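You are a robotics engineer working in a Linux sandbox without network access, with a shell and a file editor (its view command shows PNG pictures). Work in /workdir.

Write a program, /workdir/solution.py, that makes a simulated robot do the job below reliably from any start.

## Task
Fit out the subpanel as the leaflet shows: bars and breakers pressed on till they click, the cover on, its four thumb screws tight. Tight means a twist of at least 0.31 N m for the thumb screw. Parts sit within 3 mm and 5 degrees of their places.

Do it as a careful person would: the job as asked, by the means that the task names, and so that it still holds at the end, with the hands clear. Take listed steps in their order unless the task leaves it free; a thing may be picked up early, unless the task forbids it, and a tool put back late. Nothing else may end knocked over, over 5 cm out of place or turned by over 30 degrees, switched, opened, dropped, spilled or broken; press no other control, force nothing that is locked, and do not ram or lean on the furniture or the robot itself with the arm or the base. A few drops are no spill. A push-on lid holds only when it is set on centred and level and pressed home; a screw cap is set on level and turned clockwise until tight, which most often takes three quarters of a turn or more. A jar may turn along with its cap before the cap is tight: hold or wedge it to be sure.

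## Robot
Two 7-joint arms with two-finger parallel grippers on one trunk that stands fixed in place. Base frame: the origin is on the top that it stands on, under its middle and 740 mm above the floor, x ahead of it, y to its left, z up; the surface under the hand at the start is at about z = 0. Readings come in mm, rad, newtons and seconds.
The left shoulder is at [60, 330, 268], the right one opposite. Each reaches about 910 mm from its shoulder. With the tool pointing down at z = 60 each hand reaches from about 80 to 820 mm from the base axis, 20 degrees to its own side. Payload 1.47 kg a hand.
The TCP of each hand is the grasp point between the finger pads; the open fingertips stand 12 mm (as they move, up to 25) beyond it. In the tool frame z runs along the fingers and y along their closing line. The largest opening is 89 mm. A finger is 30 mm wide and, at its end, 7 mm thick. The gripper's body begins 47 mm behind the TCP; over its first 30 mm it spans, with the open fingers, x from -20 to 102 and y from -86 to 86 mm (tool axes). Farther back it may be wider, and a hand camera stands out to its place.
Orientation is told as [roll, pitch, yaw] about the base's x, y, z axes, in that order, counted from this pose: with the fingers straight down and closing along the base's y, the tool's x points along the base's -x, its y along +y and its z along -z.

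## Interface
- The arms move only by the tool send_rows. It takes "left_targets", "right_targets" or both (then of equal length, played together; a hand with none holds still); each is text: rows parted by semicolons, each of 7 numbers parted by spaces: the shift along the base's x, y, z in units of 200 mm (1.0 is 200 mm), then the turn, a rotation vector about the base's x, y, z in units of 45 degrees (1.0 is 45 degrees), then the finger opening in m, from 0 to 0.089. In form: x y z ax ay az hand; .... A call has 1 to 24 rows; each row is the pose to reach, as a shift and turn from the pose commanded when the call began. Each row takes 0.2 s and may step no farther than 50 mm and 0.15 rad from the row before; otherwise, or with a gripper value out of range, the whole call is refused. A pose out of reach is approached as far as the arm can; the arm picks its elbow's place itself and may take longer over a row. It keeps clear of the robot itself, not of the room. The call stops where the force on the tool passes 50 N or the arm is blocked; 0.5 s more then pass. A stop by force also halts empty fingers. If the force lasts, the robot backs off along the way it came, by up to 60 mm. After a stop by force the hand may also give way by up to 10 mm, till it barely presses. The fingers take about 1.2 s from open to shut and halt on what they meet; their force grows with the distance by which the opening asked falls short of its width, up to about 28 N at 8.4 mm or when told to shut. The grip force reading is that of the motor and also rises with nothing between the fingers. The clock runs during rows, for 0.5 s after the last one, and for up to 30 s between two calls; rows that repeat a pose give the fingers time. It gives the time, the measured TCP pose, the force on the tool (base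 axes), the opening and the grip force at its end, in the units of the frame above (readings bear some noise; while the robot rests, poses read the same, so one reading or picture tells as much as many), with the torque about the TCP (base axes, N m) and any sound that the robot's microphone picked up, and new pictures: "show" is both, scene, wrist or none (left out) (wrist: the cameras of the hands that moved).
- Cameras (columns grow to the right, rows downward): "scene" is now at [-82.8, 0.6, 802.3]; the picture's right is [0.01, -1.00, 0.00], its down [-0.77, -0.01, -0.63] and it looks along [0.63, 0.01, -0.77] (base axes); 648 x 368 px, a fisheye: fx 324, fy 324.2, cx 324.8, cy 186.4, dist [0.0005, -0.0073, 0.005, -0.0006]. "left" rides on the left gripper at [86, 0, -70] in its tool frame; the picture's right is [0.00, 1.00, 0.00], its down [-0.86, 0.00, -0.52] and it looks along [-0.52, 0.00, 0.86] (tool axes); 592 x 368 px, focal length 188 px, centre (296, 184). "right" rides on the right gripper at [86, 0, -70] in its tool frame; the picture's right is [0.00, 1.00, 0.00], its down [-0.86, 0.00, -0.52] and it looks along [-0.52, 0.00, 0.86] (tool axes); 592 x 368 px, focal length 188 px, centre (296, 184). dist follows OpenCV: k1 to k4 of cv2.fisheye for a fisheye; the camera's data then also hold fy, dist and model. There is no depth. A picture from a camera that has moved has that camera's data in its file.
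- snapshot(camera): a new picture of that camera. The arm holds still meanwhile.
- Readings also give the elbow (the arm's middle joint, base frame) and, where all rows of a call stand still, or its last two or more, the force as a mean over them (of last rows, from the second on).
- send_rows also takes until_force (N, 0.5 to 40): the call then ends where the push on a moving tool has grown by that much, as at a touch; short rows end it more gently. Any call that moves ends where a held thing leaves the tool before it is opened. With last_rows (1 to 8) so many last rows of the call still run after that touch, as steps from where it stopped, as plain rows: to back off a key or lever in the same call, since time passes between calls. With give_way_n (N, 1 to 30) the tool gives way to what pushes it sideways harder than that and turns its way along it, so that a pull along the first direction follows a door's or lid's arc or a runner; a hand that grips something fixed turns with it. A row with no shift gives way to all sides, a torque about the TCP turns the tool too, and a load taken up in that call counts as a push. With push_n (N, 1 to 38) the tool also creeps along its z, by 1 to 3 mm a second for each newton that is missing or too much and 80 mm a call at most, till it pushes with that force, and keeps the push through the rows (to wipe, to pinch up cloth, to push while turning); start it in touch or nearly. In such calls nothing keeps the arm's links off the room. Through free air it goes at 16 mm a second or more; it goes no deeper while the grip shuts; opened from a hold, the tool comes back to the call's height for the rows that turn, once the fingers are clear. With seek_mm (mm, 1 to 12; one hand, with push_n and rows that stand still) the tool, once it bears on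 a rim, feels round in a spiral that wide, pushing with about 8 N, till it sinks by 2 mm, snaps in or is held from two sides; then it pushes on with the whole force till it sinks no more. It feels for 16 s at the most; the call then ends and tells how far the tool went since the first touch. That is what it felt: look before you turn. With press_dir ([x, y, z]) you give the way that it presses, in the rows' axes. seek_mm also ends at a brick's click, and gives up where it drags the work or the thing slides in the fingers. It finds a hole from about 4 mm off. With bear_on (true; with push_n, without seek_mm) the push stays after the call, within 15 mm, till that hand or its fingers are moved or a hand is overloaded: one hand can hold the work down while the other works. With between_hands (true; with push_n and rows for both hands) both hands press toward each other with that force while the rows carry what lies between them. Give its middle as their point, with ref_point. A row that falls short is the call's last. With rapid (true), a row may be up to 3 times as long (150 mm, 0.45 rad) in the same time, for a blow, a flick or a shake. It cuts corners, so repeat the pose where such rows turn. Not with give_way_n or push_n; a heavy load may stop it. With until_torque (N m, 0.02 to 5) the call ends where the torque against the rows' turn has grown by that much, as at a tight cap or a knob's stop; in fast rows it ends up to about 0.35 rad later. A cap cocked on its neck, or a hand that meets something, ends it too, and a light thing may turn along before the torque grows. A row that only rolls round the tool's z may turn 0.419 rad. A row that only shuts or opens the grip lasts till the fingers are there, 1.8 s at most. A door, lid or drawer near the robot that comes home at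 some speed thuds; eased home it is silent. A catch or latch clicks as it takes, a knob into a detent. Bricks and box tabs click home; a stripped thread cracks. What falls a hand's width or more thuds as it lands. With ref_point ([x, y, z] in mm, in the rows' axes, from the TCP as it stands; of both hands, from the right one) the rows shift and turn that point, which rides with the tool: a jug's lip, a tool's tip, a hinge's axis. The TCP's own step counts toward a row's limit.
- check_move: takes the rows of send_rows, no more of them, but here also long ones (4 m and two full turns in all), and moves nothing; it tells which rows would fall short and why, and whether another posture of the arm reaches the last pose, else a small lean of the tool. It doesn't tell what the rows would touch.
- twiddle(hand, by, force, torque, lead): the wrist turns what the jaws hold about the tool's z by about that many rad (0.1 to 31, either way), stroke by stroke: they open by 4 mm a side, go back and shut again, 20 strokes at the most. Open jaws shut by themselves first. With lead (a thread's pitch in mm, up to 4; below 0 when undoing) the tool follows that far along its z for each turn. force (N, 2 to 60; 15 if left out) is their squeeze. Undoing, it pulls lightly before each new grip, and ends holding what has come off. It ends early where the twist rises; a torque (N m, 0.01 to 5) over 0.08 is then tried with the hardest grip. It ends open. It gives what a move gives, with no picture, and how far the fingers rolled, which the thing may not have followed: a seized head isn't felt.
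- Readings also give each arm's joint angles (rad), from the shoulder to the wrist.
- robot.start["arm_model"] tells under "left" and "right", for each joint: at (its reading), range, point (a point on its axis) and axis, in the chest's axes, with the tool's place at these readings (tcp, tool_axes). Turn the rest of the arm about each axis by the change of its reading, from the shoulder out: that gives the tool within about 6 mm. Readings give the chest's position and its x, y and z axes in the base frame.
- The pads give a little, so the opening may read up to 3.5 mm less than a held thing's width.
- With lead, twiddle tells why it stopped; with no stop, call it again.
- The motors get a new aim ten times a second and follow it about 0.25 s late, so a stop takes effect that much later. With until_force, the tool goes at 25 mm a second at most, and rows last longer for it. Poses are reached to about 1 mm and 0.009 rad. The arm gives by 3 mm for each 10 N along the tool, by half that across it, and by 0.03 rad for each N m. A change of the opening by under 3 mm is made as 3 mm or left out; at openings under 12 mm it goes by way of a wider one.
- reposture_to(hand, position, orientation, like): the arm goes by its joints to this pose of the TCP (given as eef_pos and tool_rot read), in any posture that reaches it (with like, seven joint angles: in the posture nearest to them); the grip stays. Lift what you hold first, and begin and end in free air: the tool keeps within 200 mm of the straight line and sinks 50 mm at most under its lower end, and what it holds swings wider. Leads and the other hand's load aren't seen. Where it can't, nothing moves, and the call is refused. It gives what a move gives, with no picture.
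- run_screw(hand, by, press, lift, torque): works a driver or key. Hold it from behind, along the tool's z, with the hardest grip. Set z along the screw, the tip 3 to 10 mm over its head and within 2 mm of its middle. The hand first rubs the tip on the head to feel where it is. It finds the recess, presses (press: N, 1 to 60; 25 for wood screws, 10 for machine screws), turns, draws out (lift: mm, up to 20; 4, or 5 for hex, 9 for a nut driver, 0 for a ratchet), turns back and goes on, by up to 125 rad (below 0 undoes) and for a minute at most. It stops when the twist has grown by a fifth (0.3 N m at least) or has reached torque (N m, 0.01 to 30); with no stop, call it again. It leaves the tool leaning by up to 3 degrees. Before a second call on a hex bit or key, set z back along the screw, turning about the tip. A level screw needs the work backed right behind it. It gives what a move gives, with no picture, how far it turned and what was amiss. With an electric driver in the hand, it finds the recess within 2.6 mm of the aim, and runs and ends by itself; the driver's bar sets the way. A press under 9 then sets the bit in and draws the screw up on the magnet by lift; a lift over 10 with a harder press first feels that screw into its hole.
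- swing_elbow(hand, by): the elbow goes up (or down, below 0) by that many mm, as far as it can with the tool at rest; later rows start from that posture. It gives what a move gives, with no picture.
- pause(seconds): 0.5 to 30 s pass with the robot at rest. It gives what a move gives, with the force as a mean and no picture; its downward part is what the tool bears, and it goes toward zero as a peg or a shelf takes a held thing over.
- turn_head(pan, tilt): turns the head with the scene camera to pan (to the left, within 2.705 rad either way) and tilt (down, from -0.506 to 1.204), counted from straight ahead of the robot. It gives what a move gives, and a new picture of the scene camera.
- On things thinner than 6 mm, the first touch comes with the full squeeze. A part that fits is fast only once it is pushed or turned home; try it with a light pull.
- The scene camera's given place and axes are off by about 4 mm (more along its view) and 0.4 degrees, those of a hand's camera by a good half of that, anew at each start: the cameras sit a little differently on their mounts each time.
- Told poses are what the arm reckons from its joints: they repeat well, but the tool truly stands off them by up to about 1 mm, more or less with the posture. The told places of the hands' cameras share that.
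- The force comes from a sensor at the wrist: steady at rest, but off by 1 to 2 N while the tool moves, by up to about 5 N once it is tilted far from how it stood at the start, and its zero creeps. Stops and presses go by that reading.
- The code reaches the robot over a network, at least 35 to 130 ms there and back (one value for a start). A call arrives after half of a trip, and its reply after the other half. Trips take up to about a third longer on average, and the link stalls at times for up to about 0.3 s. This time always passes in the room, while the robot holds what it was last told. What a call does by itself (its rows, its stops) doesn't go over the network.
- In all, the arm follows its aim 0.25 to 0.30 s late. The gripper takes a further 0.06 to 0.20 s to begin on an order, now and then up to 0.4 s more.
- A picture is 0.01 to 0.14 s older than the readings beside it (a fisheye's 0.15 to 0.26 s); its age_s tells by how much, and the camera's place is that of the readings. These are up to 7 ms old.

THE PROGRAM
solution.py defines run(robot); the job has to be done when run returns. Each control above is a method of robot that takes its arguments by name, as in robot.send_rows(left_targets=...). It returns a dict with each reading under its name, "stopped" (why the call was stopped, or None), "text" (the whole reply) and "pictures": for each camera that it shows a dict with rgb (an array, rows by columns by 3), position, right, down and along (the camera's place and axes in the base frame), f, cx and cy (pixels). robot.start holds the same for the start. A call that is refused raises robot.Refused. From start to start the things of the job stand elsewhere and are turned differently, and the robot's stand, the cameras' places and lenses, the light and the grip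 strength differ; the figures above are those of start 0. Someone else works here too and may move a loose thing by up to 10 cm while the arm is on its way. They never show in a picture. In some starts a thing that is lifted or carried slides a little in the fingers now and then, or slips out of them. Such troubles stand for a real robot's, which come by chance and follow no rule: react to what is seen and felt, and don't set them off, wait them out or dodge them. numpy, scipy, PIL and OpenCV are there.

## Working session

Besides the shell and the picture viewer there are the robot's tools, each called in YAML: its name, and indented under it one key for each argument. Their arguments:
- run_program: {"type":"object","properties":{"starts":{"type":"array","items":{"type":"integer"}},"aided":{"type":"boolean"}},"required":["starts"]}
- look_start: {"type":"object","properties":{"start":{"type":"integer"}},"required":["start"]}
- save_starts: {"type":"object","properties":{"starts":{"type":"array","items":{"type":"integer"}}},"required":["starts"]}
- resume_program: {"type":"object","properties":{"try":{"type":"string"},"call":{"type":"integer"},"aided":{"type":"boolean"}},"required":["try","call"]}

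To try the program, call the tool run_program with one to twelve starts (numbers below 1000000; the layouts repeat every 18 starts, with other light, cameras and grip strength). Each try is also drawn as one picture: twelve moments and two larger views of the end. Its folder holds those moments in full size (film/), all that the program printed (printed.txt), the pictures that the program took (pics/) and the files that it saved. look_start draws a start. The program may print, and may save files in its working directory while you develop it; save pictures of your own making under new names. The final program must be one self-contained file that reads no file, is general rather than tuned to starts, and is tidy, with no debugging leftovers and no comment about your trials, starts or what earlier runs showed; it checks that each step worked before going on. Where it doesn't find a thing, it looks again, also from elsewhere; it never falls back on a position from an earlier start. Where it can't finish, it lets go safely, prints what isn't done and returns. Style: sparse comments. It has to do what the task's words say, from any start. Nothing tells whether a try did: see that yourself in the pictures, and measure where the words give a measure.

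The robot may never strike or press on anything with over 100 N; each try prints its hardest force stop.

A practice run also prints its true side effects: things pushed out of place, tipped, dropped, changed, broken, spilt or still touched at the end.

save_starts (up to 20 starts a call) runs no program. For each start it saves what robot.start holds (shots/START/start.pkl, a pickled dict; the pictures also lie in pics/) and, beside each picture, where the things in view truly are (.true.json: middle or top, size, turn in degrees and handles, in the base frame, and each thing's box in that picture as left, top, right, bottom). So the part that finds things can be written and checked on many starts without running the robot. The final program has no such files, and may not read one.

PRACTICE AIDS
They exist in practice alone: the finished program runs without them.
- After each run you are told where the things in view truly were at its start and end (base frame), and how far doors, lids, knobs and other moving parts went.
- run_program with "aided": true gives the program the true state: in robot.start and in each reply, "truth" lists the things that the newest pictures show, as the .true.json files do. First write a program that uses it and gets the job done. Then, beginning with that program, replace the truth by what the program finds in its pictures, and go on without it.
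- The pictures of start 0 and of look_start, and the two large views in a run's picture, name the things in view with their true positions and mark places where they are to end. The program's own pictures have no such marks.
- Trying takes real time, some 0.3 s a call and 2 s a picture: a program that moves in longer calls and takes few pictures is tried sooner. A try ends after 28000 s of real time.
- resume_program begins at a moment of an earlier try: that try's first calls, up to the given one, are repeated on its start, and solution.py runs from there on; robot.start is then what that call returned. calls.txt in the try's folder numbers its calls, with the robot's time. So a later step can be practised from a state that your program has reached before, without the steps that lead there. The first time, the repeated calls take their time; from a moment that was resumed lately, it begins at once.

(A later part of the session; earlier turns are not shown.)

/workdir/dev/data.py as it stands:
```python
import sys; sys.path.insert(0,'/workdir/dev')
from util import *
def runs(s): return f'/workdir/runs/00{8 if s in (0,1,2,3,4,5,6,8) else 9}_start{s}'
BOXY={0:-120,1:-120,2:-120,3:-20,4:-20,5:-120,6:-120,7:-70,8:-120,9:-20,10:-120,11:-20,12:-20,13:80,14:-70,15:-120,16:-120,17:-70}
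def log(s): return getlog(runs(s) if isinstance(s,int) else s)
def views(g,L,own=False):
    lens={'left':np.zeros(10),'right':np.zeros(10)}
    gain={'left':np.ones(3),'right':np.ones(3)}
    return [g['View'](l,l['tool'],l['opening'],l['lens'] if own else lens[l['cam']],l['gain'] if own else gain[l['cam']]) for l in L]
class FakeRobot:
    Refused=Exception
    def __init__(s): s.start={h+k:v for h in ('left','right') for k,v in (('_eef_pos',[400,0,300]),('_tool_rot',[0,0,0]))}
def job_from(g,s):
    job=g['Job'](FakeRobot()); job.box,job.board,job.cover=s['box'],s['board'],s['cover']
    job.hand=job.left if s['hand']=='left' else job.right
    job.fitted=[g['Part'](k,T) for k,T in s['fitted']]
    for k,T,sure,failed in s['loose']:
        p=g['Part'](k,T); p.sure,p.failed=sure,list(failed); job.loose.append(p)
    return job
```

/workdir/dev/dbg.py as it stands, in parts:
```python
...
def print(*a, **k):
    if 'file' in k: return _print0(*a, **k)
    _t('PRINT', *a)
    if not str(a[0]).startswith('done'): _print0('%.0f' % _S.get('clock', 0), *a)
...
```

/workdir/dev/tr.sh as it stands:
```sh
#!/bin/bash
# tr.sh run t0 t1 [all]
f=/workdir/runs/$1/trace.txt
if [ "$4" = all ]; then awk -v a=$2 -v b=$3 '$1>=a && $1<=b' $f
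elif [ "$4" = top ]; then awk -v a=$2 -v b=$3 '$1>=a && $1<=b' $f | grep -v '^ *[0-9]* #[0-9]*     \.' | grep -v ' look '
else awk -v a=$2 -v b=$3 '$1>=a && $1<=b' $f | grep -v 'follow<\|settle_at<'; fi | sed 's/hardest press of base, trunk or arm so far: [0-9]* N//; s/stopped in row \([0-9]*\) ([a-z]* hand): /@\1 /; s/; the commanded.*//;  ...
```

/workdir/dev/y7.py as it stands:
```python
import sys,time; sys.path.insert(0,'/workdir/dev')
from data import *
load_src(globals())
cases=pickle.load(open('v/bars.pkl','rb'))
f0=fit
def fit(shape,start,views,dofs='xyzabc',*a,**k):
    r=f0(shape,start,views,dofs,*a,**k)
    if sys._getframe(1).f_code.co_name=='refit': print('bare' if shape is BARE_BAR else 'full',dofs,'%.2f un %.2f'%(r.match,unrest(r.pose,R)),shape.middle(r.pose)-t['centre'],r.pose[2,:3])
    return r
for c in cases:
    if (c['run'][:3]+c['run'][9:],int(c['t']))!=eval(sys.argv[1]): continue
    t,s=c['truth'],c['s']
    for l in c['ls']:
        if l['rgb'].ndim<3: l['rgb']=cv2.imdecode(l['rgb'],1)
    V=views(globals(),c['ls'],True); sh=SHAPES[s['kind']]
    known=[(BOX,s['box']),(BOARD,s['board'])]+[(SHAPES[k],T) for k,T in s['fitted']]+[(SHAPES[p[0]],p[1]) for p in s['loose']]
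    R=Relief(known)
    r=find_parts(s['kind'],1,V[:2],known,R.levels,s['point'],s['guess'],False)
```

```bash
cd /workdir && grep -h "leant" runs/0[23]*/trace.txt | cut -c1-420; grep -n "#59[5-7] " runs/033_start156/trace.txt | cut -c1-600; dev/tr.sh 033_start156 1255 1303 all | cut -c1-220; cat src/e_hand.py
```

```text
 896 #496     . r swing<travel<pick_cover<install_cover [ 481.6 -618.8  128.7] ln [ 0. -0.] yaw 43 F [ 0.  -0.6 -0.2] op 88.9 the right upper arm leant on something, up to 20 N J [-11  16 -25 116   8  50  96]
1113 #574     . r tighten [ 581.3 -268.5   89.4] ln [ 0. -0.] yaw -33 F [ 0.1 -1.1 -0.8] T [ 50.   0. -20.] op 24.3 the right upper arm leant on something, up to 35 N stopped: the arm was blocked (upper arm on something outside); the commanded pose is now the measured one fingers rolled: 3.142 strokes: 3 J [ 72  72 -89 109  74  83 177]
1114 #575     . r tighten [ 581.5 -268.    90.7] ln [ 1. -1.] yaw -33 F [-0.3 -1.1 -0.9] T [150. -30.   0.] op 39.5 the right upper arm leant on something, up to 49 N stopped in row 2 (right hand): the arm was blocked (upper arm on something outside); the commanded pose is now the measured one J [ 72  73 -89 109  75  84 176]
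1116 #576     . r swing<tighten [ 572.5 -266.8   79.5] ln [13.  2.] yaw 10 F [-6.  10.2 10.6] T [410.  10. 120.] op 42.9 the right upper arm leant on something, up to 41 N stopped (right hand): the force on the tool passed its limit at 55 N (the readings are from after the stop); the commanded pose is now the measured one J [ 63  54 -75 110  67  76 131]
 885 #417     . r tighten [ 579.8 -266.9   89.9] ln [0. 0.] yaw -33 F [ 0.6 -0.4  0.1] T [-110.    0.   30.] op 24.8 the right upper arm leant on something, up to 38 N stopped: the arm was blocked (upper arm on something outside); the commanded pose is now the measured one fingers rolled: 3.142 strokes: 3 J [ 71  72 -89 109  74  84 177]
 886 #418     . r tighten [ 580.6 -266.9   91.4] ln [1. 0.] yaw -33 F [ 0.2  0.1 -0.1] T [-10.  20.  10.] op 39.7 the right upper arm leant on something, up to 30 N stopped in row 2 (right hand): the arm was blocked (upper arm on something outside); the commanded pose is now the measured one J [ 71  73 -89 109  74  84 176]
 890 #419     . r swing<tighten [ 580.2 -267.3  123.2] ln [ 0. -0.] yaw -173 F [0.3 0.1 0. ] op 39.7 the right upper arm leant on something, up to 27 N heard: pop J [ 28  18 -23 113   9  50  -7]
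1050 #460     . l tighten [ 415.1 -218.1   89.8] ln [0. 0.] yaw 94 F [-0.4 -0.9  0. ] T [160. -60. -10.] op 37.6 the left upper arm leant on something, up to 7 N fingers rolled: 6.493 strokes: 5 stopped: the twist at the wrist rose to the torque asked for J [ 46  45  16  75 -12  61 -23]
1164 #493     . l tighten [581.1  77.8  89.5] ln [-0. -0.] yaw -36 F [-0.5 -1.1 -0.3] op 37.6 the left upper arm leant on something, up to 9 N fingers rolled: 19.024 strokes: 7 J [  -8   37   40  100  -28   54 -172]
1210 #494     . l tighten [580.8  78.2  89.2] ln [ 0. -0.] yaw 132 F [-0.5 -1.  -0.3] T [160. -80.   0.] op 37.6 the left upper arm leant on something, up to 6 N fingers rolled: 6.301 strokes: 5 stopped: the twist at the wrist rose to the torque asked for J [ 16  30  11 100  -8  50 -18]
 293 #155     . l swing<travel<pick<bring_nearer [530.  456.  132.4] ln [-38.   3.] yaw -95 F [ 0.3 -0.5 -0.8] op 88.7 the left upper arm leant on something, up to 7 N J [-11  27 -21 102  39  82  37]
 298 #157     . l ease_to<travel<pick<bring_nearer [530.6 456.5  81.5] ln [-38.   3.] yaw -95 F [ 0.2 -0.5 -0.5] op 55.9 the left upper arm leant on something, up to 15 N J [-12  32 -20 103  41  77  33]
 304 #160     . l ease_to<pick<bring_nearer [530.7 455.2  36.6] ln [-38.   4.] yaw -96 F [ 0.3 -0.4 -0.6] op 55.9 the left upper arm leant on something, up to 6 N J [-12  37 -19 103  43  73  30]
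 306 #161     . l grip<pick<bring_nearer [530.7 455.2  36.6] ln [-38.   4.] yaw -96 F [ 0.4 -0.2 -0.4] op 44.0 the left upper arm leant on something, up to 5 N J [-12  37 -19 103  43  73  30]
 308 #162     . l ease_to<lift<bring_nearer [530.7 454.9  50.6] ln [-37.   4.] yaw -96 F [ 0.2 -0.4 -1.7] op 44.0 the left upper arm leant on something, up to 11 N J [-12  35 -19 103  42  74  31]
3107 #1227     . r swing<travel<view_from<close_views [ 329.7 -907.4  129.8] ln [0. 0.] yaw 180 F [-0.3 -0.1  0.1] op 88.4 the right upper arm leant on something, up to 5 N J [-50  40 -21  79  15  64 -73]
 814 #426     . r swing<travel<pick_cover<install_cover [ 473.3 -626.1  128.2] ln [-0. -0.] yaw 43 F [0.6 0.2 0. ] op 88.8 the right upper arm leant on something, up to 5 N J [-13  15 -24 117   8  50  96]
2273 #1058     . l swing<travel<view_from<hunt [628.4 489.1 209.3] ln [-0.  0.] yaw 180 F [-0.4  0.5 -0.5] op 88.8 the left upper arm leant on something, up to 5 N J [  1  26 -22  88  10  69 -22]
2274 #1060     . l swing<travel<view_from<close_views [487.7 606.2 130. ] ln [0. 0.] yaw 180 F [-0.9 -0.2 -0.4] op 88.8 the left upper arm leant on something, up to 9 N J [-12  15 -22 116   7  50 -38]
2126 #959     . r swing<travel<view_from<close_views [ 313.2 -910.9  129.7] ln [-0.  0.] yaw -150 F [-1.1 -0.5  0.7] op 88.4 the right upper arm leant on something, up to 12 N J [ -52   39  -21   81   14   63 -104]
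1158 #524     . l tighten [581.3  78.3  93.3] ln [0. 0.] yaw 65 F [-0.3 -0.2  0.4] op 37.5 the left upper arm leant on something, up to 7 N fingers rolled: 9.407 strokes: 4 J [ 10  31  18 100 -12  51 -81]
1198 #529     . l tighten [581.2  78.4  90.5] ln [ 0. -0.] yaw 65 F [-0.3  0.3  0.5] op 37.5 the left upper arm leant on something, up to 4 N fingers rolled: 9.407 strokes: 4 J [ 10  31  19 100 -12  51 -81]
1140 #531     . l tighten [581.3  77.4  91.7] ln [ 0. -0.] yaw 65 F [0.2 0.1 0. ] op 37.5 the left upper arm leant on something, up to 7 N fingers rolled: 9.407 strokes: 4 J [ 11  31  18 100 -12  51 -81]
1180 #536     . l tighten [580.9  76.3  90.5] ln [ 0. -0.] yaw 65 F [0.1 0.4 0. ] op 37.5 the left upper arm leant on something, up to 6 N fingers rolled: 9.407 strokes: 4 J [ 10  31  18 100 -12  51 -81]
 731 #383     . r ease_to<pick_cover<install_cover [ 493.7 -516.9   48.9] ln [-0.  0.] yaw -173 F [ 1.1 -0.2  0.2] op 35.6 the right upper arm leant on something, up to 5 N J [ -4  18 -19 128  10  35 -38]
 751 #409     . r swing<travel<pick_cover<install_cover [ 473.5 -625.3  128.4] ln [-0. -0.] yaw 43 F [-0.2  0.5  0.4] op 88.9 the right upper arm leant on something, up to 7 N J [-12  15 -24 117   8  50  95]
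1258 #582     . l tighten [581.5 128.   91.3] ln [ 0. -0.] yaw 70 F [0.4 0.2 0.2] op 37.7 the left upper arm leant on something, up to 6 N fingers rolled: 9.407 strokes: 4 J [  5  27  19 106 -11  48 -81]
1330 #596     . l tighten [576.4 125.3  88. ] ln [-0. -0.] yaw -52 F [ 0.2  0.4 -0.1] T [-50.  30. -10.] op 37.7 the left upper arm leant on something, up to 42 N stopped: the arm was blocked (upper arm on something outside); the commanded pose is now the measured one fingers rolled: 4.887 strokes: 2 J [ -35   56   73  103  -58   69 -175]
753:1316 #595     . l ease_to<tighten [582.  128.2  90.4] ln [0. 0.] yaw -111 F [0.4 0.1 0.1] op 37.7 J [ 40  28 -21 105  13  49  81]
754:1330 #596     . l tighten [576.4 125.3  88. ] ln [-0. -0.] yaw -52 F [ 0.2  0.4 -0.1] T [-50.  30. -10.] op 37.7 the left upper arm leant on something, up to 42 N stopped: the arm was blocked (upper arm on something outside); the commanded pose is now the measured one fingers rolled: 4.887 strokes: 2 J [ -35   56   73  103  -58   69 -175]
755:1331 #597     . l tighten [576.5 125.   88. ] ln [-0.  0.] yaw -52 F [ 0.2  0.1 -0.2] op 37.7 left hand out of reach, approached as far as the arm can: row 1 J [ -35   56   73  103  -58   69 -175]
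756:1331 #597 PRINT screw: the left arm met something; trying again
757:1331 #597 LET GO
1258 #582  l tighten [581.5 128 91.3] ln [ 0 0] yaw 70 F [0.4 0.2 0.2] op 37.7 the left upper arm leant on something, up to 6 N fingers rolled: 9.407 strokes: 4 J [ 5 27 19 106 -11 48 -81]
1258 #583  l grip<tighten [581.5 128 91.3] ln [ 0 0] yaw 70 F [0.4 0.1 0.2] op 37.7 J [ 5 27 19 106 -11 48 -81]
1260 #584  l rise<tighten [581.4 127.7 128.4] ln [ 0 0] yaw 70 F [ 0.2 -0.1 0.1] op 37.7 J [ 4 24 19 104 -10 53 -83]
1261 #585  l travel<tighten [581.1 128.2 147.2] ln [ 0 0] yaw 69 F [0.2 0.2 0.1] op 37.7 J [ 4 22 20 103 -9 56 -83]
1262 #586  l swing<travel<tighten [580.7 127.8 147.2] ln [ 0 0] yaw 69 F [0.2 0.3 0.3] op 37.7 J [ 38 22 -19 103 8 56 -95]
1266 #587  l swing<travel<tighten [581.8 127.9 128 ] ln [0 0] yaw -111 F [0.2 0.1 0.2] op 37.7 J [ 40 24 -21 104 11 54 83]
1271 #588  l ease_to<tighten [582 128.2 91.8] ln [0 0] yaw -111 F [0.2 0.5 0.3] op 37.7 J [ 39 28 -20 105 12 49 81]
1302 #589  l tighten [581.7 127.6 91.2] ln [0 0] yaw 70 F [0.1 0.1 0.2] op 37.7 fingers rolled: 9.407 strokes: 4 J [ 5 28 18 105 -11 50 -82]
1303 #590  l grip<tighten [581.7 127.7 91.2] ln [0 0] yaw 70 F [0.2 0.2 0.2] op 37.7 J [ 5 28 18 105 -11 50 -82]


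# ---------------------------------------------------------------- hands

UPPER_ARM, FOREARM, WRIST = np.array([(52.5, 0, 293), (-77.5, 0, 342.5), (-76, 0, 246.8)])
CLEAR = 104.0  # everything on the table stays under this height
STILL = (0, 0, 0)


class Trouble(Exception):
    """A step did not go as planned."""


class Slipped(Trouble):
    """A held thing has left the fingers."""


@cache
def finger_points(width, opening):
    """The room that the fingers sweep between two openings, in the tool's frame."""
    tip = tip_reach(width)
    one = np.vstack([surface((-15, width / 2, tip - 9), (15, opening / 2 + 7.3, tip), 3.8),
                     surface((-15, width / 2, tip - 40), (15, opening / 2 + 13, tip - 9), 5)])
    return np.vstack([one, one * [1, -1, 1]])


@cache
def body_points(opening):
    tip, link, knuckle = tip_reach(opening), opening / 2 + 26, 54 + 0.38 * opening
    blocks = [((-12, -link, tip - 53), (12, link, tip - 42), 10), ((-10, -knuckle, -75), (10, knuckle, tip - 56), 12),
              ((-23, -53, -90), (23, 53, -46), 12), ((-33, -54, -190), (33, 54, -90), 22),
              ((60, -17, -100), (103, 17, -64), 12), ((-56, -20, -119), (-33, 20, -82), 14),
              ((-50, -50, -300), (50, 50, -190), 34)]
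    return np.vstack([surface(*block) for block in blocks])


class Hand:
    def __init__(self, robot, name, shared):
        self.robot, self.name, self.shared = robot, name, shared
        self.side = 1 if name == "left" else -1
        self.shoulder = np.array([60.0, 330.0 * self.side, 268.0])
        self.mirror = np.resize([-self.side, 1], 7)
        # Rolling the upper arm turns the shoulder's housing away from the leaflet's stand.
        self.swivel = 22 * DEG * self.side
        self.lens, self.gain = np.zeros(len(LENS_DOUBT)), np.ones(3)
        self.asked = 89.0
        self.load, self.width = np.zeros((0, 3)), 0.0

    def call(self, control, **arguments):
        try:
            reply = getattr(self.robot, control)(**arguments)
        except self.robot.Refused as why:
            raise Trouble(f"{control} was refused: {why}")
        self.shared.update(reply)
        heard = "".join(line for line in reply["text"].splitlines() if line.startswith("heard"))
        self.shared["latched"] += heard.count("snap") + heard.count("click") - heard.count("pop")
        return reply

    @property
    def pose(self):
        turn = Rotation.from_euler("xyz", self.shared[self.name + "_tool_rot"]).as_rotvec()
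        return frame(self.shared[self.name + "_eef_pos"], turn) @ spin(Y, 180)

    @property
    def at(self):
        return self.pose[:3, 3]

    @property
    def opening(self):
        return self.shared[self.name + "_opening"]

    @property
    def force(self):
        return np.array(self.shared[self.name + "_ft_force"], float)

    @property
    def joints(self):
        return np.array(self.shared[self.name + "_joint angles"]) / DEG * self.mirror

    def posture(self, poses):
        """For tool poses, with the elbow up: the wrist's place and the joint angles in degrees."""
        x, z = poses[..., :3, 0], poses[..., :3, 2]
        wrist = foot = poses[..., :3, 3] - WRIST[2] * z
        kink = np.arctan2(UPPER_ARM[0], UPPER_ARM[2]) - np.arctan2(FOREARM[0], FOREARM[2])
        for _ in range(7):
            way = wrist - self.shoulder
            elbow = np.pi + kink - corner(norm(UPPER_ARM), norm(FOREARM), np.linalg.norm(way, axis=-1))
            ahead = UPPER_ARM[0] + FOREARM[0] * np.cos(elbow) + FOREARM[2] * np.sin(elbow)
            along = UPPER_ARM[2] - FOREARM[0] * np.sin(elbow) + FOREARM[2] * np.cos(elbow)
            reach = np.hypot(way[..., 0], way[..., 1])
            aside = np.arcsin((ahead * np.sin(self.swivel) / reach).clip(-1, 1))
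            pan = np.arctan2(way[..., 1], way[..., 0]) - aside
            shoulder = np.arctan2(reach * np.cos(aside), way[..., 2]) - np.arctan2(ahead * np.cos(self.swivel), along)
            out = blend(X, Y, pan)
            upper = blend(Z, out, shoulder)
            front = blend(blend(out, -Z, shoulder), np.cross(Z, out), self.swivel)
            forearm = blend(upper, front, elbow)
            offset = unit(forearm - z * dot(forearm, z)[..., None])
            wrist = foot + WRIST[0] * offset
        roll, bend = turn_about(forearm, np.cross(upper, front), np.cross(forearm, z)), np.arccos(dot(forearm, z).clip(-1, 1))
        return wrist, np.stack([pan, shoulder, 0 * pan + self.swivel, elbow, roll, bend, turn_about(z, offset, x)], -1) / DEG

    def tool_at(self, joints):
        T = frame(self.shoulder)
        for axis, degrees, link in zip((Z, Y) * 4, joints, (0, 0, UPPER_ARM, FOREARM, 0, WRIST, 0)):
            T = T @ spin(axis, degrees) @ frame(link)
        return T @ spin(Z, 180)

    def strain(self, poses):
        """Above 1 where a joint would be near its limit, or the upper arm or the wrist near the leaflet's stand."""
        wrist, joints = self.posture(poses)
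        pan, shoulder, _, elbow, roll, bend, twist = np.moveaxis(joints, -1, 0)
        stoop = 1 + (shoulder - np.interp(-self.side * pan, [5, 20, 35, 55], [44, 49, 50, 56])) / 150
        low = (stand_height(wrist[..., 0] - 110) + 70) / np.maximum(wrist[..., 2], 1)
        return np.max([stoop, 1 + (52 - elbow) / 200, elbow / 155, abs(roll) / 105, abs(bend - 82) / 60, abs(twist) / 148, low], 0)

    def within_reach(self, T):
        inward = unit((self.shoulder - T[:3, 3]) * [1, 1, 0])
        poses = np.array([frame(k * inward) @ T for k in range(0, 200, 10)])
        return poses[self.strain(poses).clip(0.98).argmin()]

    def move(self, control, **arguments):
        """Tells why a moving call was stopped, if it was."""
        stopped = self.call(control, **arguments)["stopped"]
        if len(self.load) and ("left the tool" in (stopped or "") or self.opening < 0.5 * self.width):
            self.load = self.load[:0]
            raise Slipped("it slipped out of the fingers")
        if "arm was blocked" in (stopped or ""):
            self.call("swing_elbow", hand=self.name, by=80)
            raise Trouble(f"the {self.name} arm met something")
        return stopped

    def rows(self, shifts, opening=None, **options):
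        self.asked = self.asked if opening is None else float(np.clip(opening, 0, 89))
        text = ";".join(" ".join(f"{v:.6f}" for v in (*np.array(way) / 200, *STILL, self.asked / 1000)) for way in shifts)
        return self.move("send_rows", **{self.name + "_targets": text}, **options)

    def slide(self, way, step=25.0, opening=None, **options):
        n = int(np.clip(np.ceil(norm(way) / step), 1, 24))
        return self.rows([np.array(way, float) * (i + 1) / n for i in range(n)], opening, **options)

    def ease_to(self, height, step=2.0, force=4.0):
        """Goes gently down or up till the TCP is at this height; tells whether it met something first."""
        way = height - self.at[2]
        legs = int(np.ceil(abs(way) / (24 * step)))
        return any(self.slide(way / legs * Z, step, until_force=force) for _ in range(legs))

    def draw_out(self):
        """Draws a held thing gently off its place, giving way sideways where it sticks; tells whether it came free."""
        height, rest = self.at[2] + 14, self.force
        for pull in (5, 8, 10, 12):
            if not self.ease_to(height, 1.5, pull):
                return True
            self.slide(0.3 * (self.force - rest) * [1, 1, 0] - Z)
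        return False

    def lift(self):
        if not self.draw_out():
            raise Trouble("it sticks where it is")
        self.rise(12)

    def swing(self, T):
        """Goes straight by the joints to a pose, in the planned posture."""
        turn = Rotation.from_matrix((T @ spin(Y, 180))[:3, :3]).as_euler("xyz")
        like = self.posture(T)[1] * self.mirror * DEG
        stopped = self.move("reposture_to", hand=self.name, position=list(T[:3, 3]), orientation=list(turn), like=list(like))
        if stopped or norm(self.at - T[:3, 3]) > 4:
            raise Trouble(f"the {self.name} hand does not get to {np.round(T[:3, 3])}")

    def too_low(self, T):
        """By how much a pose has to be lifted for the gripper and its load to be above everything."""
        return max(0, CLEAR - apply(T, np.vstack([finger_points(0, 40), body_points(60), self.load]))[:, 2].min())

    def rise(self, step=25.0):
        if self.too_low(self.pose) > 3:
            self.slide(self.too_low(self.pose) * Z, step)

    def dip(self, T):
        """How far the gripper or its load would come under the clear height on a swing to T, and the pose halfway."""
        poses = [self.tool_at(joints) for joints in np.linspace(self.joints, self.posture(T)[1], 11)]
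        return max(map(self.too_low, poses)), poses[5]

    def travel(self, T, opening=None):
        """Goes up, over everything and carefully down to a pose."""
        self.rise()
        dip, _ = self.dip(self.pose)
        if dip > 6:
            # The elbow has strayed, and the tool swings out while it comes back.
            self.slide((dip + 5) * Z)
            self.swing(self.pose)
        above = shift(z=self.too_low(T)) @ T
        for _ in range(4):
            dip, halfway = self.dip(above)
            if dip < 6:
                break
            self.swing(shift(z=dip + 10) @ halfway)
        self.swing(above)
        if opening is not None and abs(opening - self.asked) > 1:
            self.grip(opening)
        if above[2, 3] - T[2, 3] > 3 and self.ease_to(T[2, 3], 5, 6):
            raise Trouble(f"the {self.name} hand met something on its way down")

    def unwind(self):
        """Takes the arm to its waiting place, with the elbow up and the wrist in the middle of its range."""
        if self.at[2] < 320:
            self.slide((0, 0, 330 - self.at[2]), 40)
        self.swing(pointing_down((450, 330 * self.side, 330), 180))

    def park(self):
        T = pointing_down((420, 470 * self.side, 280), 150 * self.side)
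        if norm(self.at - T[:3, 3]) > 20:
            self.travel(T)

    def press(self, lowest, most=46.0):
        """Presses down in steps till a click is heard; the arm's sideways creep under load is steered against."""
        out, rest, latched = unit((self.at - self.shoulder) * [1, 1, 0]), self.force, self.shared["latched"]
        for _ in range(16):
            load = self.force - rest
            if self.shared["latched"] > latched or self.force[2] > most - 1.5 or self.at[2] < lowest:
                break
            depth = min(5.0, 0.6 * (most - self.force[2]))
            if self.slide(-depth * (Z + 0.27 * out * (load[2] > 1)) + 0.2 * load * [1, 1, 0]):
                break

    def seek(self):
        self.rows([STILL] * 2, push_n=5, seek_mm=3, press_dir=[0, 0, -1])

    def grip(self, opening):
        self.rows([STILL], opening)

    def hold(self, shape, grasp):
        self.load, self.width = apply(inv(grasp), shape.points), self.opening

    def release(self, opening):
        self.load = self.load[:0]
        self.grip(opening)

    def look(self):
        picture = self.call("snapshot", camera=self.name)["pictures"][self.name]
        return View(picture, self.pose, self.opening, self.lens, self.gain)
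```

```bash
cd /workdir; cat v/flat.txt | tail -2; grep -h "fingers rolled" runs/0{29,30,33}*/trace.txt | python3 -c "
import sys,re,collections
c=collections.Counter()
for l in sys.stdin:
    m=re.search(r'rolled: ([\d.]+) strokes: (\d+)',l); j=re.search(r'J \[(.*)\]',l).group(1).split()
    c[(l.split()[3],round(float(m.group(1)),0),m.group(2),'stop' if 'stopped' in l else '', 'LEANT' if 'leant' in l else '')]+=1
for k in sorted(c): print(k,c[k])
"; sed -n 590,598p runs/033_start156/calls.txt | cut -c1-250
```

```text
033_start159 198 2 0.73 d [ 0.18  3.48 -2.07] yaw 8 tilt 30 (0) z -3 47 [18.0, 30.0] cpu 1.7 BAD
168 cases 2 bad
('l', 0.0, '0', 'stop', '') 2
('l', 1.0, '3', 'stop', '') 1
('l', 5.0, '2', 'stop', 'LEANT') 1
('l', 5.0, '4', 'stop', '') 1
('l', 6.0, '4', 'stop', '') 27
('l', 6.0, '5', 'stop', '') 1
('l', 7.0, '4', 'stop', '') 23
('l', 7.0, '5', 'stop', '') 2
('l', 7.0, '9', 'stop', '') 2
('l', 8.0, '5', 'stop', '') 3
('l', 9.0, '4', '', '') 118
('l', 9.0, '4', '', 'LEANT') 5
('l', 9.0, '5', 'stop', '') 1
('r', 0.0, '2', 'stop', '') 7
('r', 5.0, '4', 'stop', '') 1
('r', 6.0, '4', 'stop', '') 51
('r', 6.0, '5', 'stop', '') 2
('r', 7.0, '4', 'stop', '') 5
('r', 7.0, '5', 'stop', '') 1
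('r', 8.0, '5', 'stop', '') 3
('r', 9.0, '4', '', '') 139
('r', 9.0, '5', 'stop', '') 2
590 1302.8 s send_rows
591 1304.2 s send_rows
592 1305.1 s send_rows
593 1306.8 s reposture_to
594 1311.0 s reposture_to
595 1315.5 s send_rows
596 1330.3 s twiddle
597 1331.2 s swing_elbow
598 1332.2 s send_rows
```

```bash
cd /workdir && grep -h "fingers rolled" runs/0{29,30,33}*/trace.txt | grep stopped | python3 -c "
import sys,re,collections
R=[]
for l in sys.stdin:
    m=re.search(r'rolled: ([\d.]+) strokes: (\d+)',l); j=list(map(int,re.search(r'J \[(.*)\]',l).group(1).split()))
    R.append((float(m.group(1)),int(m.group(2)),l.split()[3],j,re.search(r'stopped: (.{30})',l).group(1)))
R.sort()
for r in R:
    if r[0]<5.7 or r[0]>6.75 or r[1]!=4: print(r)
print([r for r in R if 5.7<r[0]<6.75 and r[1]==4][::12])
"; python3 dev/y7.py "('033159',198)"
```

```text
(0.0, 0, 'l', [44, 31, -21, 100, 14, 51, 81], 'the jaws are shut, and hold no')
(0.0, 0, 'l', [46, 35, -20, 93, 14, 54, 81], 'the jaws are shut, and hold no')
(0.0, 2, 'r', [33, -8, -23, 150, -6, 37, -84], 'the twist at the wrist rose to')
(0.0, 2, 'r', [33, -8, -23, 150, -5, 37, -85], 'the twist at the wrist rose to')
(0.017, 2, 'r', [31, -8, -22, 150, -5, 37, -84], 'the twist at the wrist rose to')
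(0.017, 2, 'r', [31, -8, -21, 150, -4, 37, -85], 'the twist at the wrist rose to')
(0.017, 2, 'r', [32, -8, -23, 150, -5, 37, -84], 'the twist at the wrist rose to')
(0.017, 2, 'r', [33, -8, -24, 150, -5, 37, -84], 'the twist at the wrist rose to')
(0.454, 2, 'r', [25, -7, -15, 150, -2, 37, -61], 'the twist at the wrist rose to')
(1.466, 3, 'l', [23, 26, -2, 106, 1, 48, -13], 'the twist at the wrist rose to')
(4.643, 4, 'r', [18, -7, -8, 150, -2, 37, -48], 'the twist at the wrist rose to')
(4.8, 4, 'l', [39, 11, 1, 128, -1, 41, -6], 'the twist at the wrist rose to')
(4.887, 2, 'l', [-35, 56, 73, 103, -58, 69, -175], 'the arm was blocked (upper arm')
(6.231, 5, 'r', [41, 27, -26, 109, 16, 48, 37], 'the twist at the wrist rose to')
(6.231, 5, 'r', [42, 27, -27, 108, 16, 49, 38], 'the twist at the wrist rose to')
(6.266, 5, 'l', [25, 30, 0, 100, 1, 50, 8], 'the twist at the wrist rose to')
(6.528, 5, 'l', [21, 34, 11, 93, -8, 53, -45], 'the twist at the wrist rose to')
(6.562, 9, 'l', [-36, 61, 77, 101, -63, 74, 9], 'the twist at the wrist rose to')
(6.562, 9, 'l', [-35, 59, 75, 101, -61, 72, 8], 'the twist at the wrist rose to')
(6.964, 4, 'l', [18, 35, 15, 93, -11, 53, -67], 'the twist at the wrist rose to')
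(6.981, 4, 'l', [24, 11, 17, 128, -5, 41, -127], 'the twist at the wrist rose to')
(7.121, 4, 'r', [49, 28, -36, 109, 22, 49, 83], 'the twist at the wrist rose to')
(7.348, 5, 'l', [34, 6, 1, 135, 0, 39, 4], 'the twist at the wrist rose to')
(7.365, 5, 'r', [14, -7, -5, 150, -1, 36, -8], 'the twist at the wrist rose to')
(7.749, 5, 'r', [14, -7, -4, 150, 0, 37, 1], 'the twist at the wrist rose to')
(7.767, 5, 'l', [33, 6, 2, 135, 0, 39, -6], 'the twist at the wrist rose to')
(7.767, 5, 'l', [34, 6, 1, 135, 0, 39, -2], 'the twist at the wrist rose to')
(7.767, 5, 'r', [14, -7, -4, 151, -1, 37, -2], 'the twist at the wrist rose to')
(7.837, 5, 'r', [25, -1, -1, 145, 0, 37, 7], 'the twist at the wrist rose to')
(7.889, 5, 'l', [35, 11, 6, 129, -2, 40, -7], 'the twist at the wrist rose to')
(8.57, 5, 'l', [30, 2, -1, 140, -1, 38, 8], 'the twist at the wrist rose to')
(8.709, 5, 'r', [23, 20, -17, 116, 8, 45, -5], 'the twist at the wrist rose to')
(8.709, 5, 'r', [25, 21, -19, 116, 9, 46, 8], 'the twist at the wrist rose to')
[(6.213, 4, 'l', [12, 27, 11, 106, -6, 48, -49], 'the twist at the wrist rose to'), (6.231, 4, 'r', [33, 23, -28, 114, 15, 47, 39], 'the twist at the wrist rose to'), (6.248, 4, 'r', [34, 23, -29, 114, 15, 46, 38], 'the twist at the wrist rose to'), (6.336, 4, 'l', [16, 30, 12, 100, -8, 50, -58], 'the twist at the wrist rose to'), (6.423, 4, 'r', [20, -5, -3, 148, -1, 37, 63], 'the twist at the wrist rose to'), (6.44, 4, 'r', [9, -6, 1, 150, 0, 37, 66], 'the twist at the wrist rose to'), (6.475, 4, 'r', [21, -5, -3, 148, -1, 37, 64], 'the twist at the wrist rose to'), (6.528, 4, 'l', [21, 34, 11, 93, -7, 54, -46], 'the twist at the wrist rose to'), (6.615, 4, 'l', [32, -5, -16, 148, -3, 37, -58], 'the twist at the wrist rose to')]
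bare xyzabc 0.80 un 0.28 [0.62 1.5  0.88] [-0.25 -0.02  0.97]
bare xyc 0.54 un 0.00 [ 1.21  0.97 -0.5 ] [0. 0. 1.]
bare xyzabc 0.80 un 0.28 [0.62 1.5  0.88] [-0.25 -0.02  0.97]
bare xyc 0.54 un 0.00 [ 1.21  0.97 -0.5 ] [-0. -0.  1.]
bare xyzabc 0.62 un 0.00 [3.02 2.91 0.85] [-0.14 -0.46  0.88]
bare xyzabc 0.78 un 0.13 [-0.87  3.   -5.73] [-0.21  0.18  0.96]
bare xyc 0.48 un 0.00 [-0.96  2.55 -0.5 ] [ 0. -0.  1.]
bare xyzabc 0.65 un 0.18 [ -2.14   3.22 -10.32] [-0.18 -0.22  0.96]
bare xyzabc 0.79 un 0.27 [0.54 1.38 0.82] [-0.24 -0.02  0.97]
bare xyc 0.54 un 0.00 [ 1.21  0.95 -0.5 ] [-0. -0.  1.]
bare xyzabc 0.39 un 0.00 [-8.85 -7.26  1.04] [ 0.06 -0.02  1.  ]
bare xyc 0.37 un 0.00 [-9.69 -7.17 -0.5 ] [-0.  0.  1.]
bare xyzabc 0.34 un 0.06 [-6.09 -2.3  -2.85] [ 0.04 -0.    1.  ]
bare xyc 0.37 un 0.00 [-6.47 -3.09 -0.5 ] [ 0. -0.  1.]
bare xyzabc 0.42 un 0.10 [ 1.9   8.72 -5.98] [ 0.04 -0.1   0.99]
bare xyc 0.40 un 0.00 [ 2.97  8.78 -0.5 ] [-0.  0.  1.]
bare xyzabc 0.34 un 0.10 [ 6.34 12.92 -3.09] [-0.07  0.05  1.  ]
bare xyc 0.31 un 0.00 [ 6.75 12.37 -0.5 ] [-0.  0.  1.]
bare xyzabc 0.53 un 0.07 [-1.    2.54  0.59] [ 0.12 -0.02  0.99]
bare xyc 0.49 un 0.00 [-1.3   2.79 -0.5 ] [ 0. -0.  1.]
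bare xyzabc 0.84 un 0.30 [-0.02  1.25  1.41] [-0.35  0.01  0.94]
bare xyc 0.54 un 0.00 [ 1.18  0.91 -0.5 ] [0. 0. 1.]
full xyzabc 0.47 un 0.00 [-0.83  2.03  0.67] [-0.   -0.01  1.  ]
full xyzabc 0.46 un 0.00 [-0.5   2.22  0.64] [-1.   -0.03  0.01]
full xyzabc 0.47 un 0.00 [-0.72  2.16  0.69] [-0.01 -0.02 -1.  ]
full xyzabc 0.47 un 0.00 [-0.6   2.26  0.6 ] [ 1.   -0.03 -0.01]
full xyc 0.47 un 0.00 [-0.95  2.42 -0.5 ] [-0. -0.  1.]
bare xyzabc 0.80 un 0.28 [0.61 1.47 0.89] [-0.24 -0.02  0.97]
bare xyc 0.54 un 0.00 [ 1.21  0.96 -0.5 ] [-0. -0.  1.]
bare xyzabc 0.78 un 0.13 [-0.86  3.01 -5.75] [-0.21  0.18  0.96]
bare xyc 0.48 un 0.00 [-0.98  2.57 -0.5 ] [-0.  0.  1.]
bare xyzabc 0.68 un 0.09 [-1.72  1.63 -6.11] [-0.2  -0.26  0.94]
bare xyc 0.50 un 0.00 [-1.35  2.87 -0.5 ] [-0. -0.  1.]
bare xyzabc 0.77 un 0.13 [-0.84  3.01 -5.75] [-0.21  0.18  0.96]
bare xyc 0.48 un 0.00 [-0.97  2.56 -0.5 ] [-0.  0.  1.]
bare xyzabc 0.57 un 0.01 [4.15 3.38 2.52] [-0.13 -0.42  0.9 ]
bare xyzabc 0.57 un 0.06 [-0.26 -0.56  0.1 ] [-0.15  0.44  0.89]
bare xyzabc 0.39 un 0.00 [-8.87 -7.25  0.98] [ 0.07 -0.03  1.  ]
bare xyc 0.36 un 0.00 [-9.69 -7.18 -0.5 ] [ 0. -0.  1.]
bare xyzabc 0.35 un 0.06 [-6.14 -2.15 -2.98] [ 0.05 -0.    1.  ]
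bare xyc 0.38 un 0.00 [-6.5  -3.09 -0.5 ] [ 0. -0.  1.]
bare xyzabc 0.40 un 0.09 [ 2.26  8.76 -5.33] [ 0.04 -0.09  1.  ]
bare xyc 0.40 un 0.00 [ 3.02  8.82 -0.5 ] [ 0. -0.  1.]
bare xyzabc 0.34 un 0.09 [ 6.48 12.71 -2.48] [-0.07  0.07  1.  ]
bare xyc 0.30 un 0.00 [ 6.78 12.4  -0.5 ] [-0.  0.  1.]
bare xyzabc 0.54 un 0.07 [-1.    2.56  0.57] [ 0.12 -0.03  0.99]
bare xyc 0.50 un 0.00 [-1.49  2.89 -0.5 ] [-0. -0.  1.]
bare xyzabc 0.84 un 0.30 [-0.04  1.31  1.23] [-0.35  0.01  0.94]
bare xyc 0.54 un 0.00 [ 1.18  0.93 -0.5 ] [0. 0. 1.]
full xyzabc 0.47 un 0.00 [-0.82  2.05  0.63] [-0.   -0.01  1.  ]
full xyzabc 0.46 un 0.00 [-0.48  2.24  0.66] [-1.   -0.03  0.01]
full xyzabc 0.47 un 0.00 [-0.68  2.15  0.74] [-0.01 -0.02 -1.  ]
full xyzabc 0.47 un 0.00 [-0.6   2.25  0.62] [ 1.   -0.03 -0.01]
full xyc 0.46 un 0.00 [-0.94  2.41 -0.5 ] [0. 0. 1.]
bare xyzabc 0.80 un 0.28 [0.64 1.5  0.92] [-0.25 -0.03  0.97]
bare xyc 0.54 un 0.00 [ 1.22  0.97 -0.5 ] [-0. -0.  1.]
bare xyzabc 0.65 un 0.18 [ -2.12   3.19 -10.25] [-0.18 -0.22  0.96]
bare xyzabc 0.61 un 0.01 [ 1.11  2.57 -2.73] [-0.12 -0.38  0.92]
bare xyzabc 0.57 un 0.06 [-2.21 -1.88 -1.65] [-0.15  0.37  0.91]
bare xyzabc 0.68 un 0.09 [-1.72  1.63 -6.11] [-0.21 -0.26  0.94]
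bare xyc 0.49 un 0.00 [-1.39  2.92 -0.5 ] [-0.  0.  1.]
bare xyzabc 0.48 un 0.23 [-1.32 -4.73  8.36] [-0.23  0.6   0.76]
bare xyzabc 0.58 un 0.03 [-6.02 -6.63  1.64] [-0.32 -0.39  0.86]
bare xyzabc 0.66 un 0.04 [-2.92 -0.87 -1.48] [-0.32 -0.38  0.87]
bare xyzabc 0.59 un 0.05 [ 3.65  8.05 -5.49] [-0.23 -0.38  0.89]
bare xyzabc 0.58 un 0.00 [ 7.86 12.31 -3.38] [-0.25 -0.32  0.91]
bare xyzabc 0.43 un 0.00 [ 1.55  2.26 -2.01] [ 0.2  -0.39  0.9 ]
bare xyzabc 0.73 un 0.01 [ 0.23  3.49 -1.99] [-0.34 -0.39  0.86]
bare xyzabc 0.60 un 0.08 [-6.41 -5.22 -1.54] [-0.33 -0.38  0.87]
bare xyzabc 0.67 un 0.06 [-3.07 -0.22 -2.89] [-0.33 -0.38  0.87]
bare xyzabc 0.66 un 0.05 [ 3.01  8.86 -5.41] [-0.33 -0.37  0.87]
bare xyzabc 0.56 un 0.22 [  4.27  13.49 -10.44] [-0.31 -0.4   0.86]
bare xyzabc 0.75 un 0.02 [ 0.13  3.57 -2.28] [-0.31 -0.38  0.87]
bare xyzabc 0.53 un 0.02 [ 0.56  3.11 -2.71] [-0.59 -0.37  0.72]
bare xyzabc 0.60 un 0.08 [-6.42 -5.22 -1.54] [-0.33 -0.37  0.87]
bare xyzabc 0.68 un 0.07 [-3.1  -0.1  -3.15] [-0.32 -0.37  0.87]
bare xyzabc 0.66 un 0.05 [ 3.    8.86 -5.44] [-0.32 -0.37  0.87]
bare xyzabc 0.58 un 0.23 [  4.34  13.65 -10.89] [-0.31 -0.4   0.86]
bare xyzabc 0.74 un 0.02 [ 0.12  3.59 -2.31] [-0.31 -0.38  0.87]
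bare xyzabc 0.72 un 0.02 [ 0.16  3.52 -1.98] [-0.36 -0.38  0.85]
full xyzabc 0.69 un 0.01 [ 0.18  3.48 -2.07] [-0.33 -0.39  0.86]
full xyzabc 0.76 un 0.02 [ 0.09  3.55 -2.36] [-0.87 -0.39 -0.32]
full xyzabc 0.71 un 0.01 [ 0.23  3.43 -2.04] [ 0.33 -0.39 -0.86]
full xyzabc 0.76 un 0.02 [ 0.09  3.54 -2.34] [ 0.87 -0.39  0.32]
```

```bash
cd /workdir && cat dev/u7.py dev/build.sh; cat src/a_geom.py | sed -n 1,122p; grep -n "INSTALL screw" runs/033_start156/trace.txt; dev/tr.sh 033_start156 1195 1230 all | cut -c1-200
```

```text
import sys,glob; sys.path.insert(0,'/workdir/dev')
from data import *
from multiprocessing import Pool
load_src(globals())
sh=SHAPES['screw']
def one(run):
    L=getlog('runs/'+run); S=pickle.load(open('runs/%s/states.pkl'%run,'rb'))
    s=[s for s in S if s['what'].startswith('install')]
    if not s: return run,''
    s=s[0]; ls=[l for l in L if 'survey' in l['tag']][:4]; V=views(globals(),ls,True)
    known=[(BOX,s['box']),(BOARD,s['board'])]+[(SHAPES[q[0]],q[1]) for q in s['loose'] if q[0] in COLOURS]
    tr=[np.array(t) for t in {tuple(t['centre']) for l in ls for t in l['truth'] if t['name']=='thumb screw'}]
    r=find_parts('screw',4,V,known,Relief(known).levels,s['board'][:3,3])
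    return run,' '.join('%.2f%s'%(f.match,'' if min(norm(sh.middle(f.pose)-t) for t in tr)<5 else '!%s'%sh.middle(f.pose).round()) for f in r)+' /%d'%len(tr)
if __name__=='__main__':
    runs=[d.split('/')[1] for p in sys.argv[1:] for d in sorted(glob.glob('runs/%s_*/states.pkl'%p))]
    with Pool(2) as p:
        for r in p.map(one,runs): print(r[0][1:].replace('_start','/'),r[1],end=' | ')
#!/bin/bash
# build.sh [extra dev files]
cd /workdir; cat src/*.py "$@" > solution.py; python3 -m py_compile solution.py
"""Fits out the subpanel: bars, breakers, cover and thumb screws, in the leaflet's order."""
import itertools
from contextlib import suppress
from copy import copy
from functools import cache, cached_property, partial
from typing import NamedTuple

import cv2
import numpy as np
from numpy.linalg import inv
from scipy.spatial.distance import cdist
from scipy.spatial.transform import Rotation

X, Y, Z = np.eye(3)
DEG = np.pi / 180


# ---------------------------------------------------------------- frames (4x4, mm)

def frame(at=(0, 0, 0), turn=None):
    T = np.eye(4)
    T[:3, 3] = at
    if turn is not None:
        T[:3, :3] = Rotation.from_rotvec(np.array(turn, float)).as_matrix()
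    return T


def shift(x=0.0, y=0.0, z=0.0):
    return frame((x, y, z))


def spin(axis, degrees):
    return frame(turn=np.asarray(axis, float) * degrees * DEG)


def apply(T, points):
    return np.asarray(points, float) @ T[:3, :3].T + T[:3, 3]


def apply_all(poses, points):
    return points @ poses[:, :3, :3].transpose(0, 2, 1) + poses[:, None, :3, 3]


def unit(v):
    v = np.asarray(v, float)
    return v / np.maximum(np.linalg.norm(v, axis=-1, keepdims=True), 1e-9)


def norm(v):
    return float(np.linalg.norm(v))


def rotvec(T):
    return Rotation.from_matrix(T[:3, :3]).as_rotvec()


def heading(v):
    return np.arctan2(v[1], v[0]) / DEG


def angle(u, v):
    return np.arccos(np.clip(unit(u) @ unit(v), -1, 1)) / DEG


def blend(u, v, radians):
    """u turned toward v, which is square to it."""
    radians = np.asarray(radians)[..., None]
    return u * np.cos(radians) + v * np.sin(radians)


def turn_about(axis, u, v):
    return np.arctan2(dot(np.cross(u, v), axis), dot(u, v))


def corner(a, b, opposite):
    """A triangle's angle between its sides a and b."""
    return np.arccos(np.clip((a ** 2 + b ** 2 - opposite ** 2) / (2 * a * b), -1, 1))


def wrap(degrees, period=360):
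    return (degrees + period / 2) % period - period / 2


def about(T, point, turn):
    """T turned by the frame `turn` about a point of the room."""
    return frame(point) @ turn @ frame(-np.asarray(point, float)) @ T


def axes(at, y, z):
    T = frame(at)
    z = unit(z)
    y = unit(y - z * (y @ z))
    T[:3, :3] = np.column_stack([np.cross(y, z), y, z])
    return T


def pointing_down(at, yaw=0.0):
    return frame(at) @ spin(Z, yaw) @ spin(Y, 180)


def tip_reach(opening):
    """How far the fingertips stand beyond the TCP."""
    return float(np.interp(opening, [0, 12, 25, 44, 60, 75, 89], [24.4, 25.2, 25.3, 23.9, 21.2, 17.3, 12.3]))


def ramp(x, low, high):
    return np.clip((x - low) / (high - low), 0, 1)


def dot(a, b):
    return (a * b).sum(-1)


def corners(low, high):
    return np.array(list(itertools.product(*zip(low, high))), float)


def surface(low, high, step):
    """Points on the faces of a block."""
    lines = [np.linspace(a, b, int(np.ceil((b - a) / step)) + 1) for a, b in zip(low, high)]
    grid = np.stack(np.meshgrid(*lines), -1).reshape(-1, 3)
    return grid[((grid == low) | (grid == high)).any(1)]
548: 762 #425 INSTALL screw [  83. -148.   51.]
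633: 978 #495 INSTALL screw [ -83. -148.   51.]
696:1159 #546 INSTALL screw [ 83. 148.  51.]
827:1433 #652 INSTALL screw [-83. 148.  51.]
1196 #565  l rise<lift<bring_nearer [594.2 326.5 144.7] ln [0 0] yaw -107 F [0.1 0.3 0.1] op 24.7 J [ 21 19 -23 109 9 54 68]
1200 #566  l swing<travel<put<bring_nearer [583.2 127.7 145 ] ln [ 0 0] yaw 105 F [0.3 0.2 0.4] op 24.7 J [ 38 23 -19 102 9 56 -60]
1202 #567  l ease_to<travel<put<bring_nearer [583.2 127.1 110.7] ln [ 0 0] yaw 105 F [0.2 0.1 0.2] op 24.7 J [ 37 26 -18 104 10 52 -60]
1202 #568 look 83 l aim<put<bring_nearer
1202 #568 in_hand d [0 0 0] turn [ 0 0 0] m 0.54
1202 #568 fit track_box d [-0.8 -1 0 ] turn [0 0 0] m 0.79
1202 #569  l swing<aim<put<bring_nearer [582.8 126.2 110.2] ln [ 0 0] yaw 105 F [0.3 0.2 0.2] op 24.7 J [ 37 26 -18 104 10 52 -60]
1204 #570  l ease_to<feel_in<put<bring_nearer [583 126.1 102.4] ln [ 0 0] yaw 105 F [ 0.2 -0.1 0.3] op 24.7 J [ 37 27 -18 105 10 50 -61]
1206 #571  l ease_to<arrived<feel_in<put [582.7 126.3 95 ] ln [ 0 0] yaw 105 F [-0.2 0.5 0.3] T [-60 10 -20] op 24.7 @10 TOUCH
1212 #572  l seek<feel_in<put<bring_nearer [581.5 126.6 91.5] ln [ 0 0] yaw 105 F [0.4 0.1 1.2] T [-20 10 -20] op 24.7 the left tool went since the first touch: [-1.3, 0.4, -3.7] @2 it sank 
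1214 #573  l grip<release<put<bring_nearer [581.5 126.7 91.4] ln [ 0 0] yaw 105 F [0.3 0.1 0.6] op 34.3 J [ 37 27 -17 105 10 49 -61]
1214 #574  l rise<tighten [581.5 126.7 128.4] ln [ 0 0] yaw 105 F [0.1 0.2 0.2] op 34.3 J [ 37 24 -18 104 9 54 -59]
1218 #575  l swing<travel<tighten [582.3 127.4 128.4] ln [0 0] yaw -111 F [0.1 0.2 0.4] op 34.3 J [ 41 25 -23 103 11 54 82]
1219 #576  l grip<travel<tighten [582.3 127.3 128.4] ln [0 0] yaw -111 F [0.1 0.3 0.4] op 37.7 J [ 41 25 -23 103 11 54 82]
1220 #577  l ease_to<travel<tighten [582.6 127.2 122.8] ln [0 0] yaw -111 F [0.1 0.2 0.1] op 37.7 J [ 41 25 -22 104 12 53 82]
1220 #578 look 84 l tighten
1220 #578 fit tighten d [-0.4 1.2 0 ] turn [ 0 0 0] m 0.60
1221 #579  l rise<travel<tighten [582.6 127.1 128.5] ln [0 0] yaw -111 F [0 0.3 0.3] op 37.7 J [ 41 25 -22 103 11 54 82]
1222 #580  l swing<travel<tighten [581.4 128.1 128 ] ln [0 0] yaw -111 F [0 0.1 0.1] op 37.7 J [ 41 25 -23 104 11 54 82]
1226 #581  l ease_to<tighten [581.5 128.2 93 ] ln [0 0] yaw -111 F [0.1 0.1 0.3] op 37.7 J [ 40 28 -21 105 13 49 81]
```

```bash
cd /workdir && ls dev | tr '\n' ' '; cat dev/tg.py | head -40; cat dev/drop.py | head -40
```

```text
a.py ba.py base.py build.sh c1.py c2.py c3.py c4.py c5.py c6.py c7.py crop.py data.py dbg.py drop.py e1.py e2.py e3.py e4.py e5.py e6.py g1.py k1.py k2.py k3.py k4.py l1.py leaf.py lens0.pkl m1.py m2.py m3.py meas.py mkb.py mks.py mkstate.py mksurv.py mkt.py mont.py ortho.py p1.py p2.py p3.py p4.py p5.py p6.py p7.py p8.py s1.py s2.py sag.py sg.py state.py sub.py sum.py t1.py t10.py t11.py t2.py t3.py t4.py t5.py t6.py t7.py t8.py t9.py tg.py tr.sh tri.py truth.py tum.py u1.py u2.py u3.py u4.py u5.py u6.py u7.py util.py v1.py v2.py v3.py w1.py w10.py w11.py w12.py w13.py w14.py w15.py w16.py w2.py w3.py w4.py w5.py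 w6.py w7.py w8.py w9.py x1.py x2.py x3.py x4.py x5.py x6.py x7.py y1.py y2.py y3.py y4.py y5.py y6.py y7.py import sys,glob,re
for f in sorted(glob.glob('runs/%s_*/trace.txt'%sys.argv[1])):
    out=[];tot=0
    for l in open(f):
        m=re.search(r'fingers rolled: ([-\d.]+)',l)
        if m:
            tot+=float(m.group(1)); 
            if 'stopped' in l: out.append('%.1f%s'%(tot,'' if 'torque asked' in l else '?')); tot=0
        m=re.search(r'fit tighten d \[ *[-\d.]+ +[-\d.]+ +([-\d.]+) *\].* m ([\d.]+)',l)
        if m and float(m.group(1))!=0: out.append('(%s %s)'%m.groups())
    print(f.split('/')[1],*out[:14])


_RNG, _DROPS = [None], [0]
_PDROP = dict(screw=0.3, copper=0.4, silver=0.4)
_lift0, _carry0 = Job.lift, Job.carry
def _carry(self, part, move):
    _S['move'], _S['kind'] = move, part.kind
    try: return _carry0(self, part, move)
    finally: _S['move'] = None
def _lift(self, hand):
    move, rng = _S.get('move'), _RNG[0]
    if move is None or _DROPS[0] >= 1 or rng.random() > _PDROP.get(_S['kind'], 0.4):
        return _lift0(self, hand)
    _DROPS[0] += 1
    hand.ease_to(hand.at[2] + 14, 1.5, 8)
    way = rng.uniform(0, 1) * hand.too_low(hand.pose) * Z
    mode = 'rise'
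    if rng.random() < 0.65:
        mode = 'travel'
        hand.rise(12)
        T = shift(z=60) @ move.target @ move.grasp
        above = shift(z=hand.too_low(T)) @ T
        u = rng.uniform(0, 1) ** 0.7
        poses = [hand.tool_at(hand.joints + k * (hand.posture(above)[1] - hand.joints)) for k in (u, u + 0.02)]
        hand.travel(shift(z=hand.too_low(poses[0])) @ poses[0])
        way = unit(poses[1][:3, 3] - poses[0][:3, 3]) * [1, 1, 0] * 60 * min(1, 4 * (1 - u))
    else:
        hand.slide(way, 12)
        way = 20 * Z
    load, hand.load = hand.load, hand.load[:0]
    hand.slide(way, norm(way) / 2 + 0.1, opening=hand.opening + 16)
    hand.grip(hand.opening + 10); hand.grip(0)
    _t('DROP', _S['kind'], mode, hand.at)
    raise Slipped("harness drop")
Job.lift, Job.carry = _lift, _carry
_install0 = Job.install
def _install(self, kind, place):
    _DROPS[0] = 0
    try: _install0(self, kind, place)
    except Trouble as e:
```

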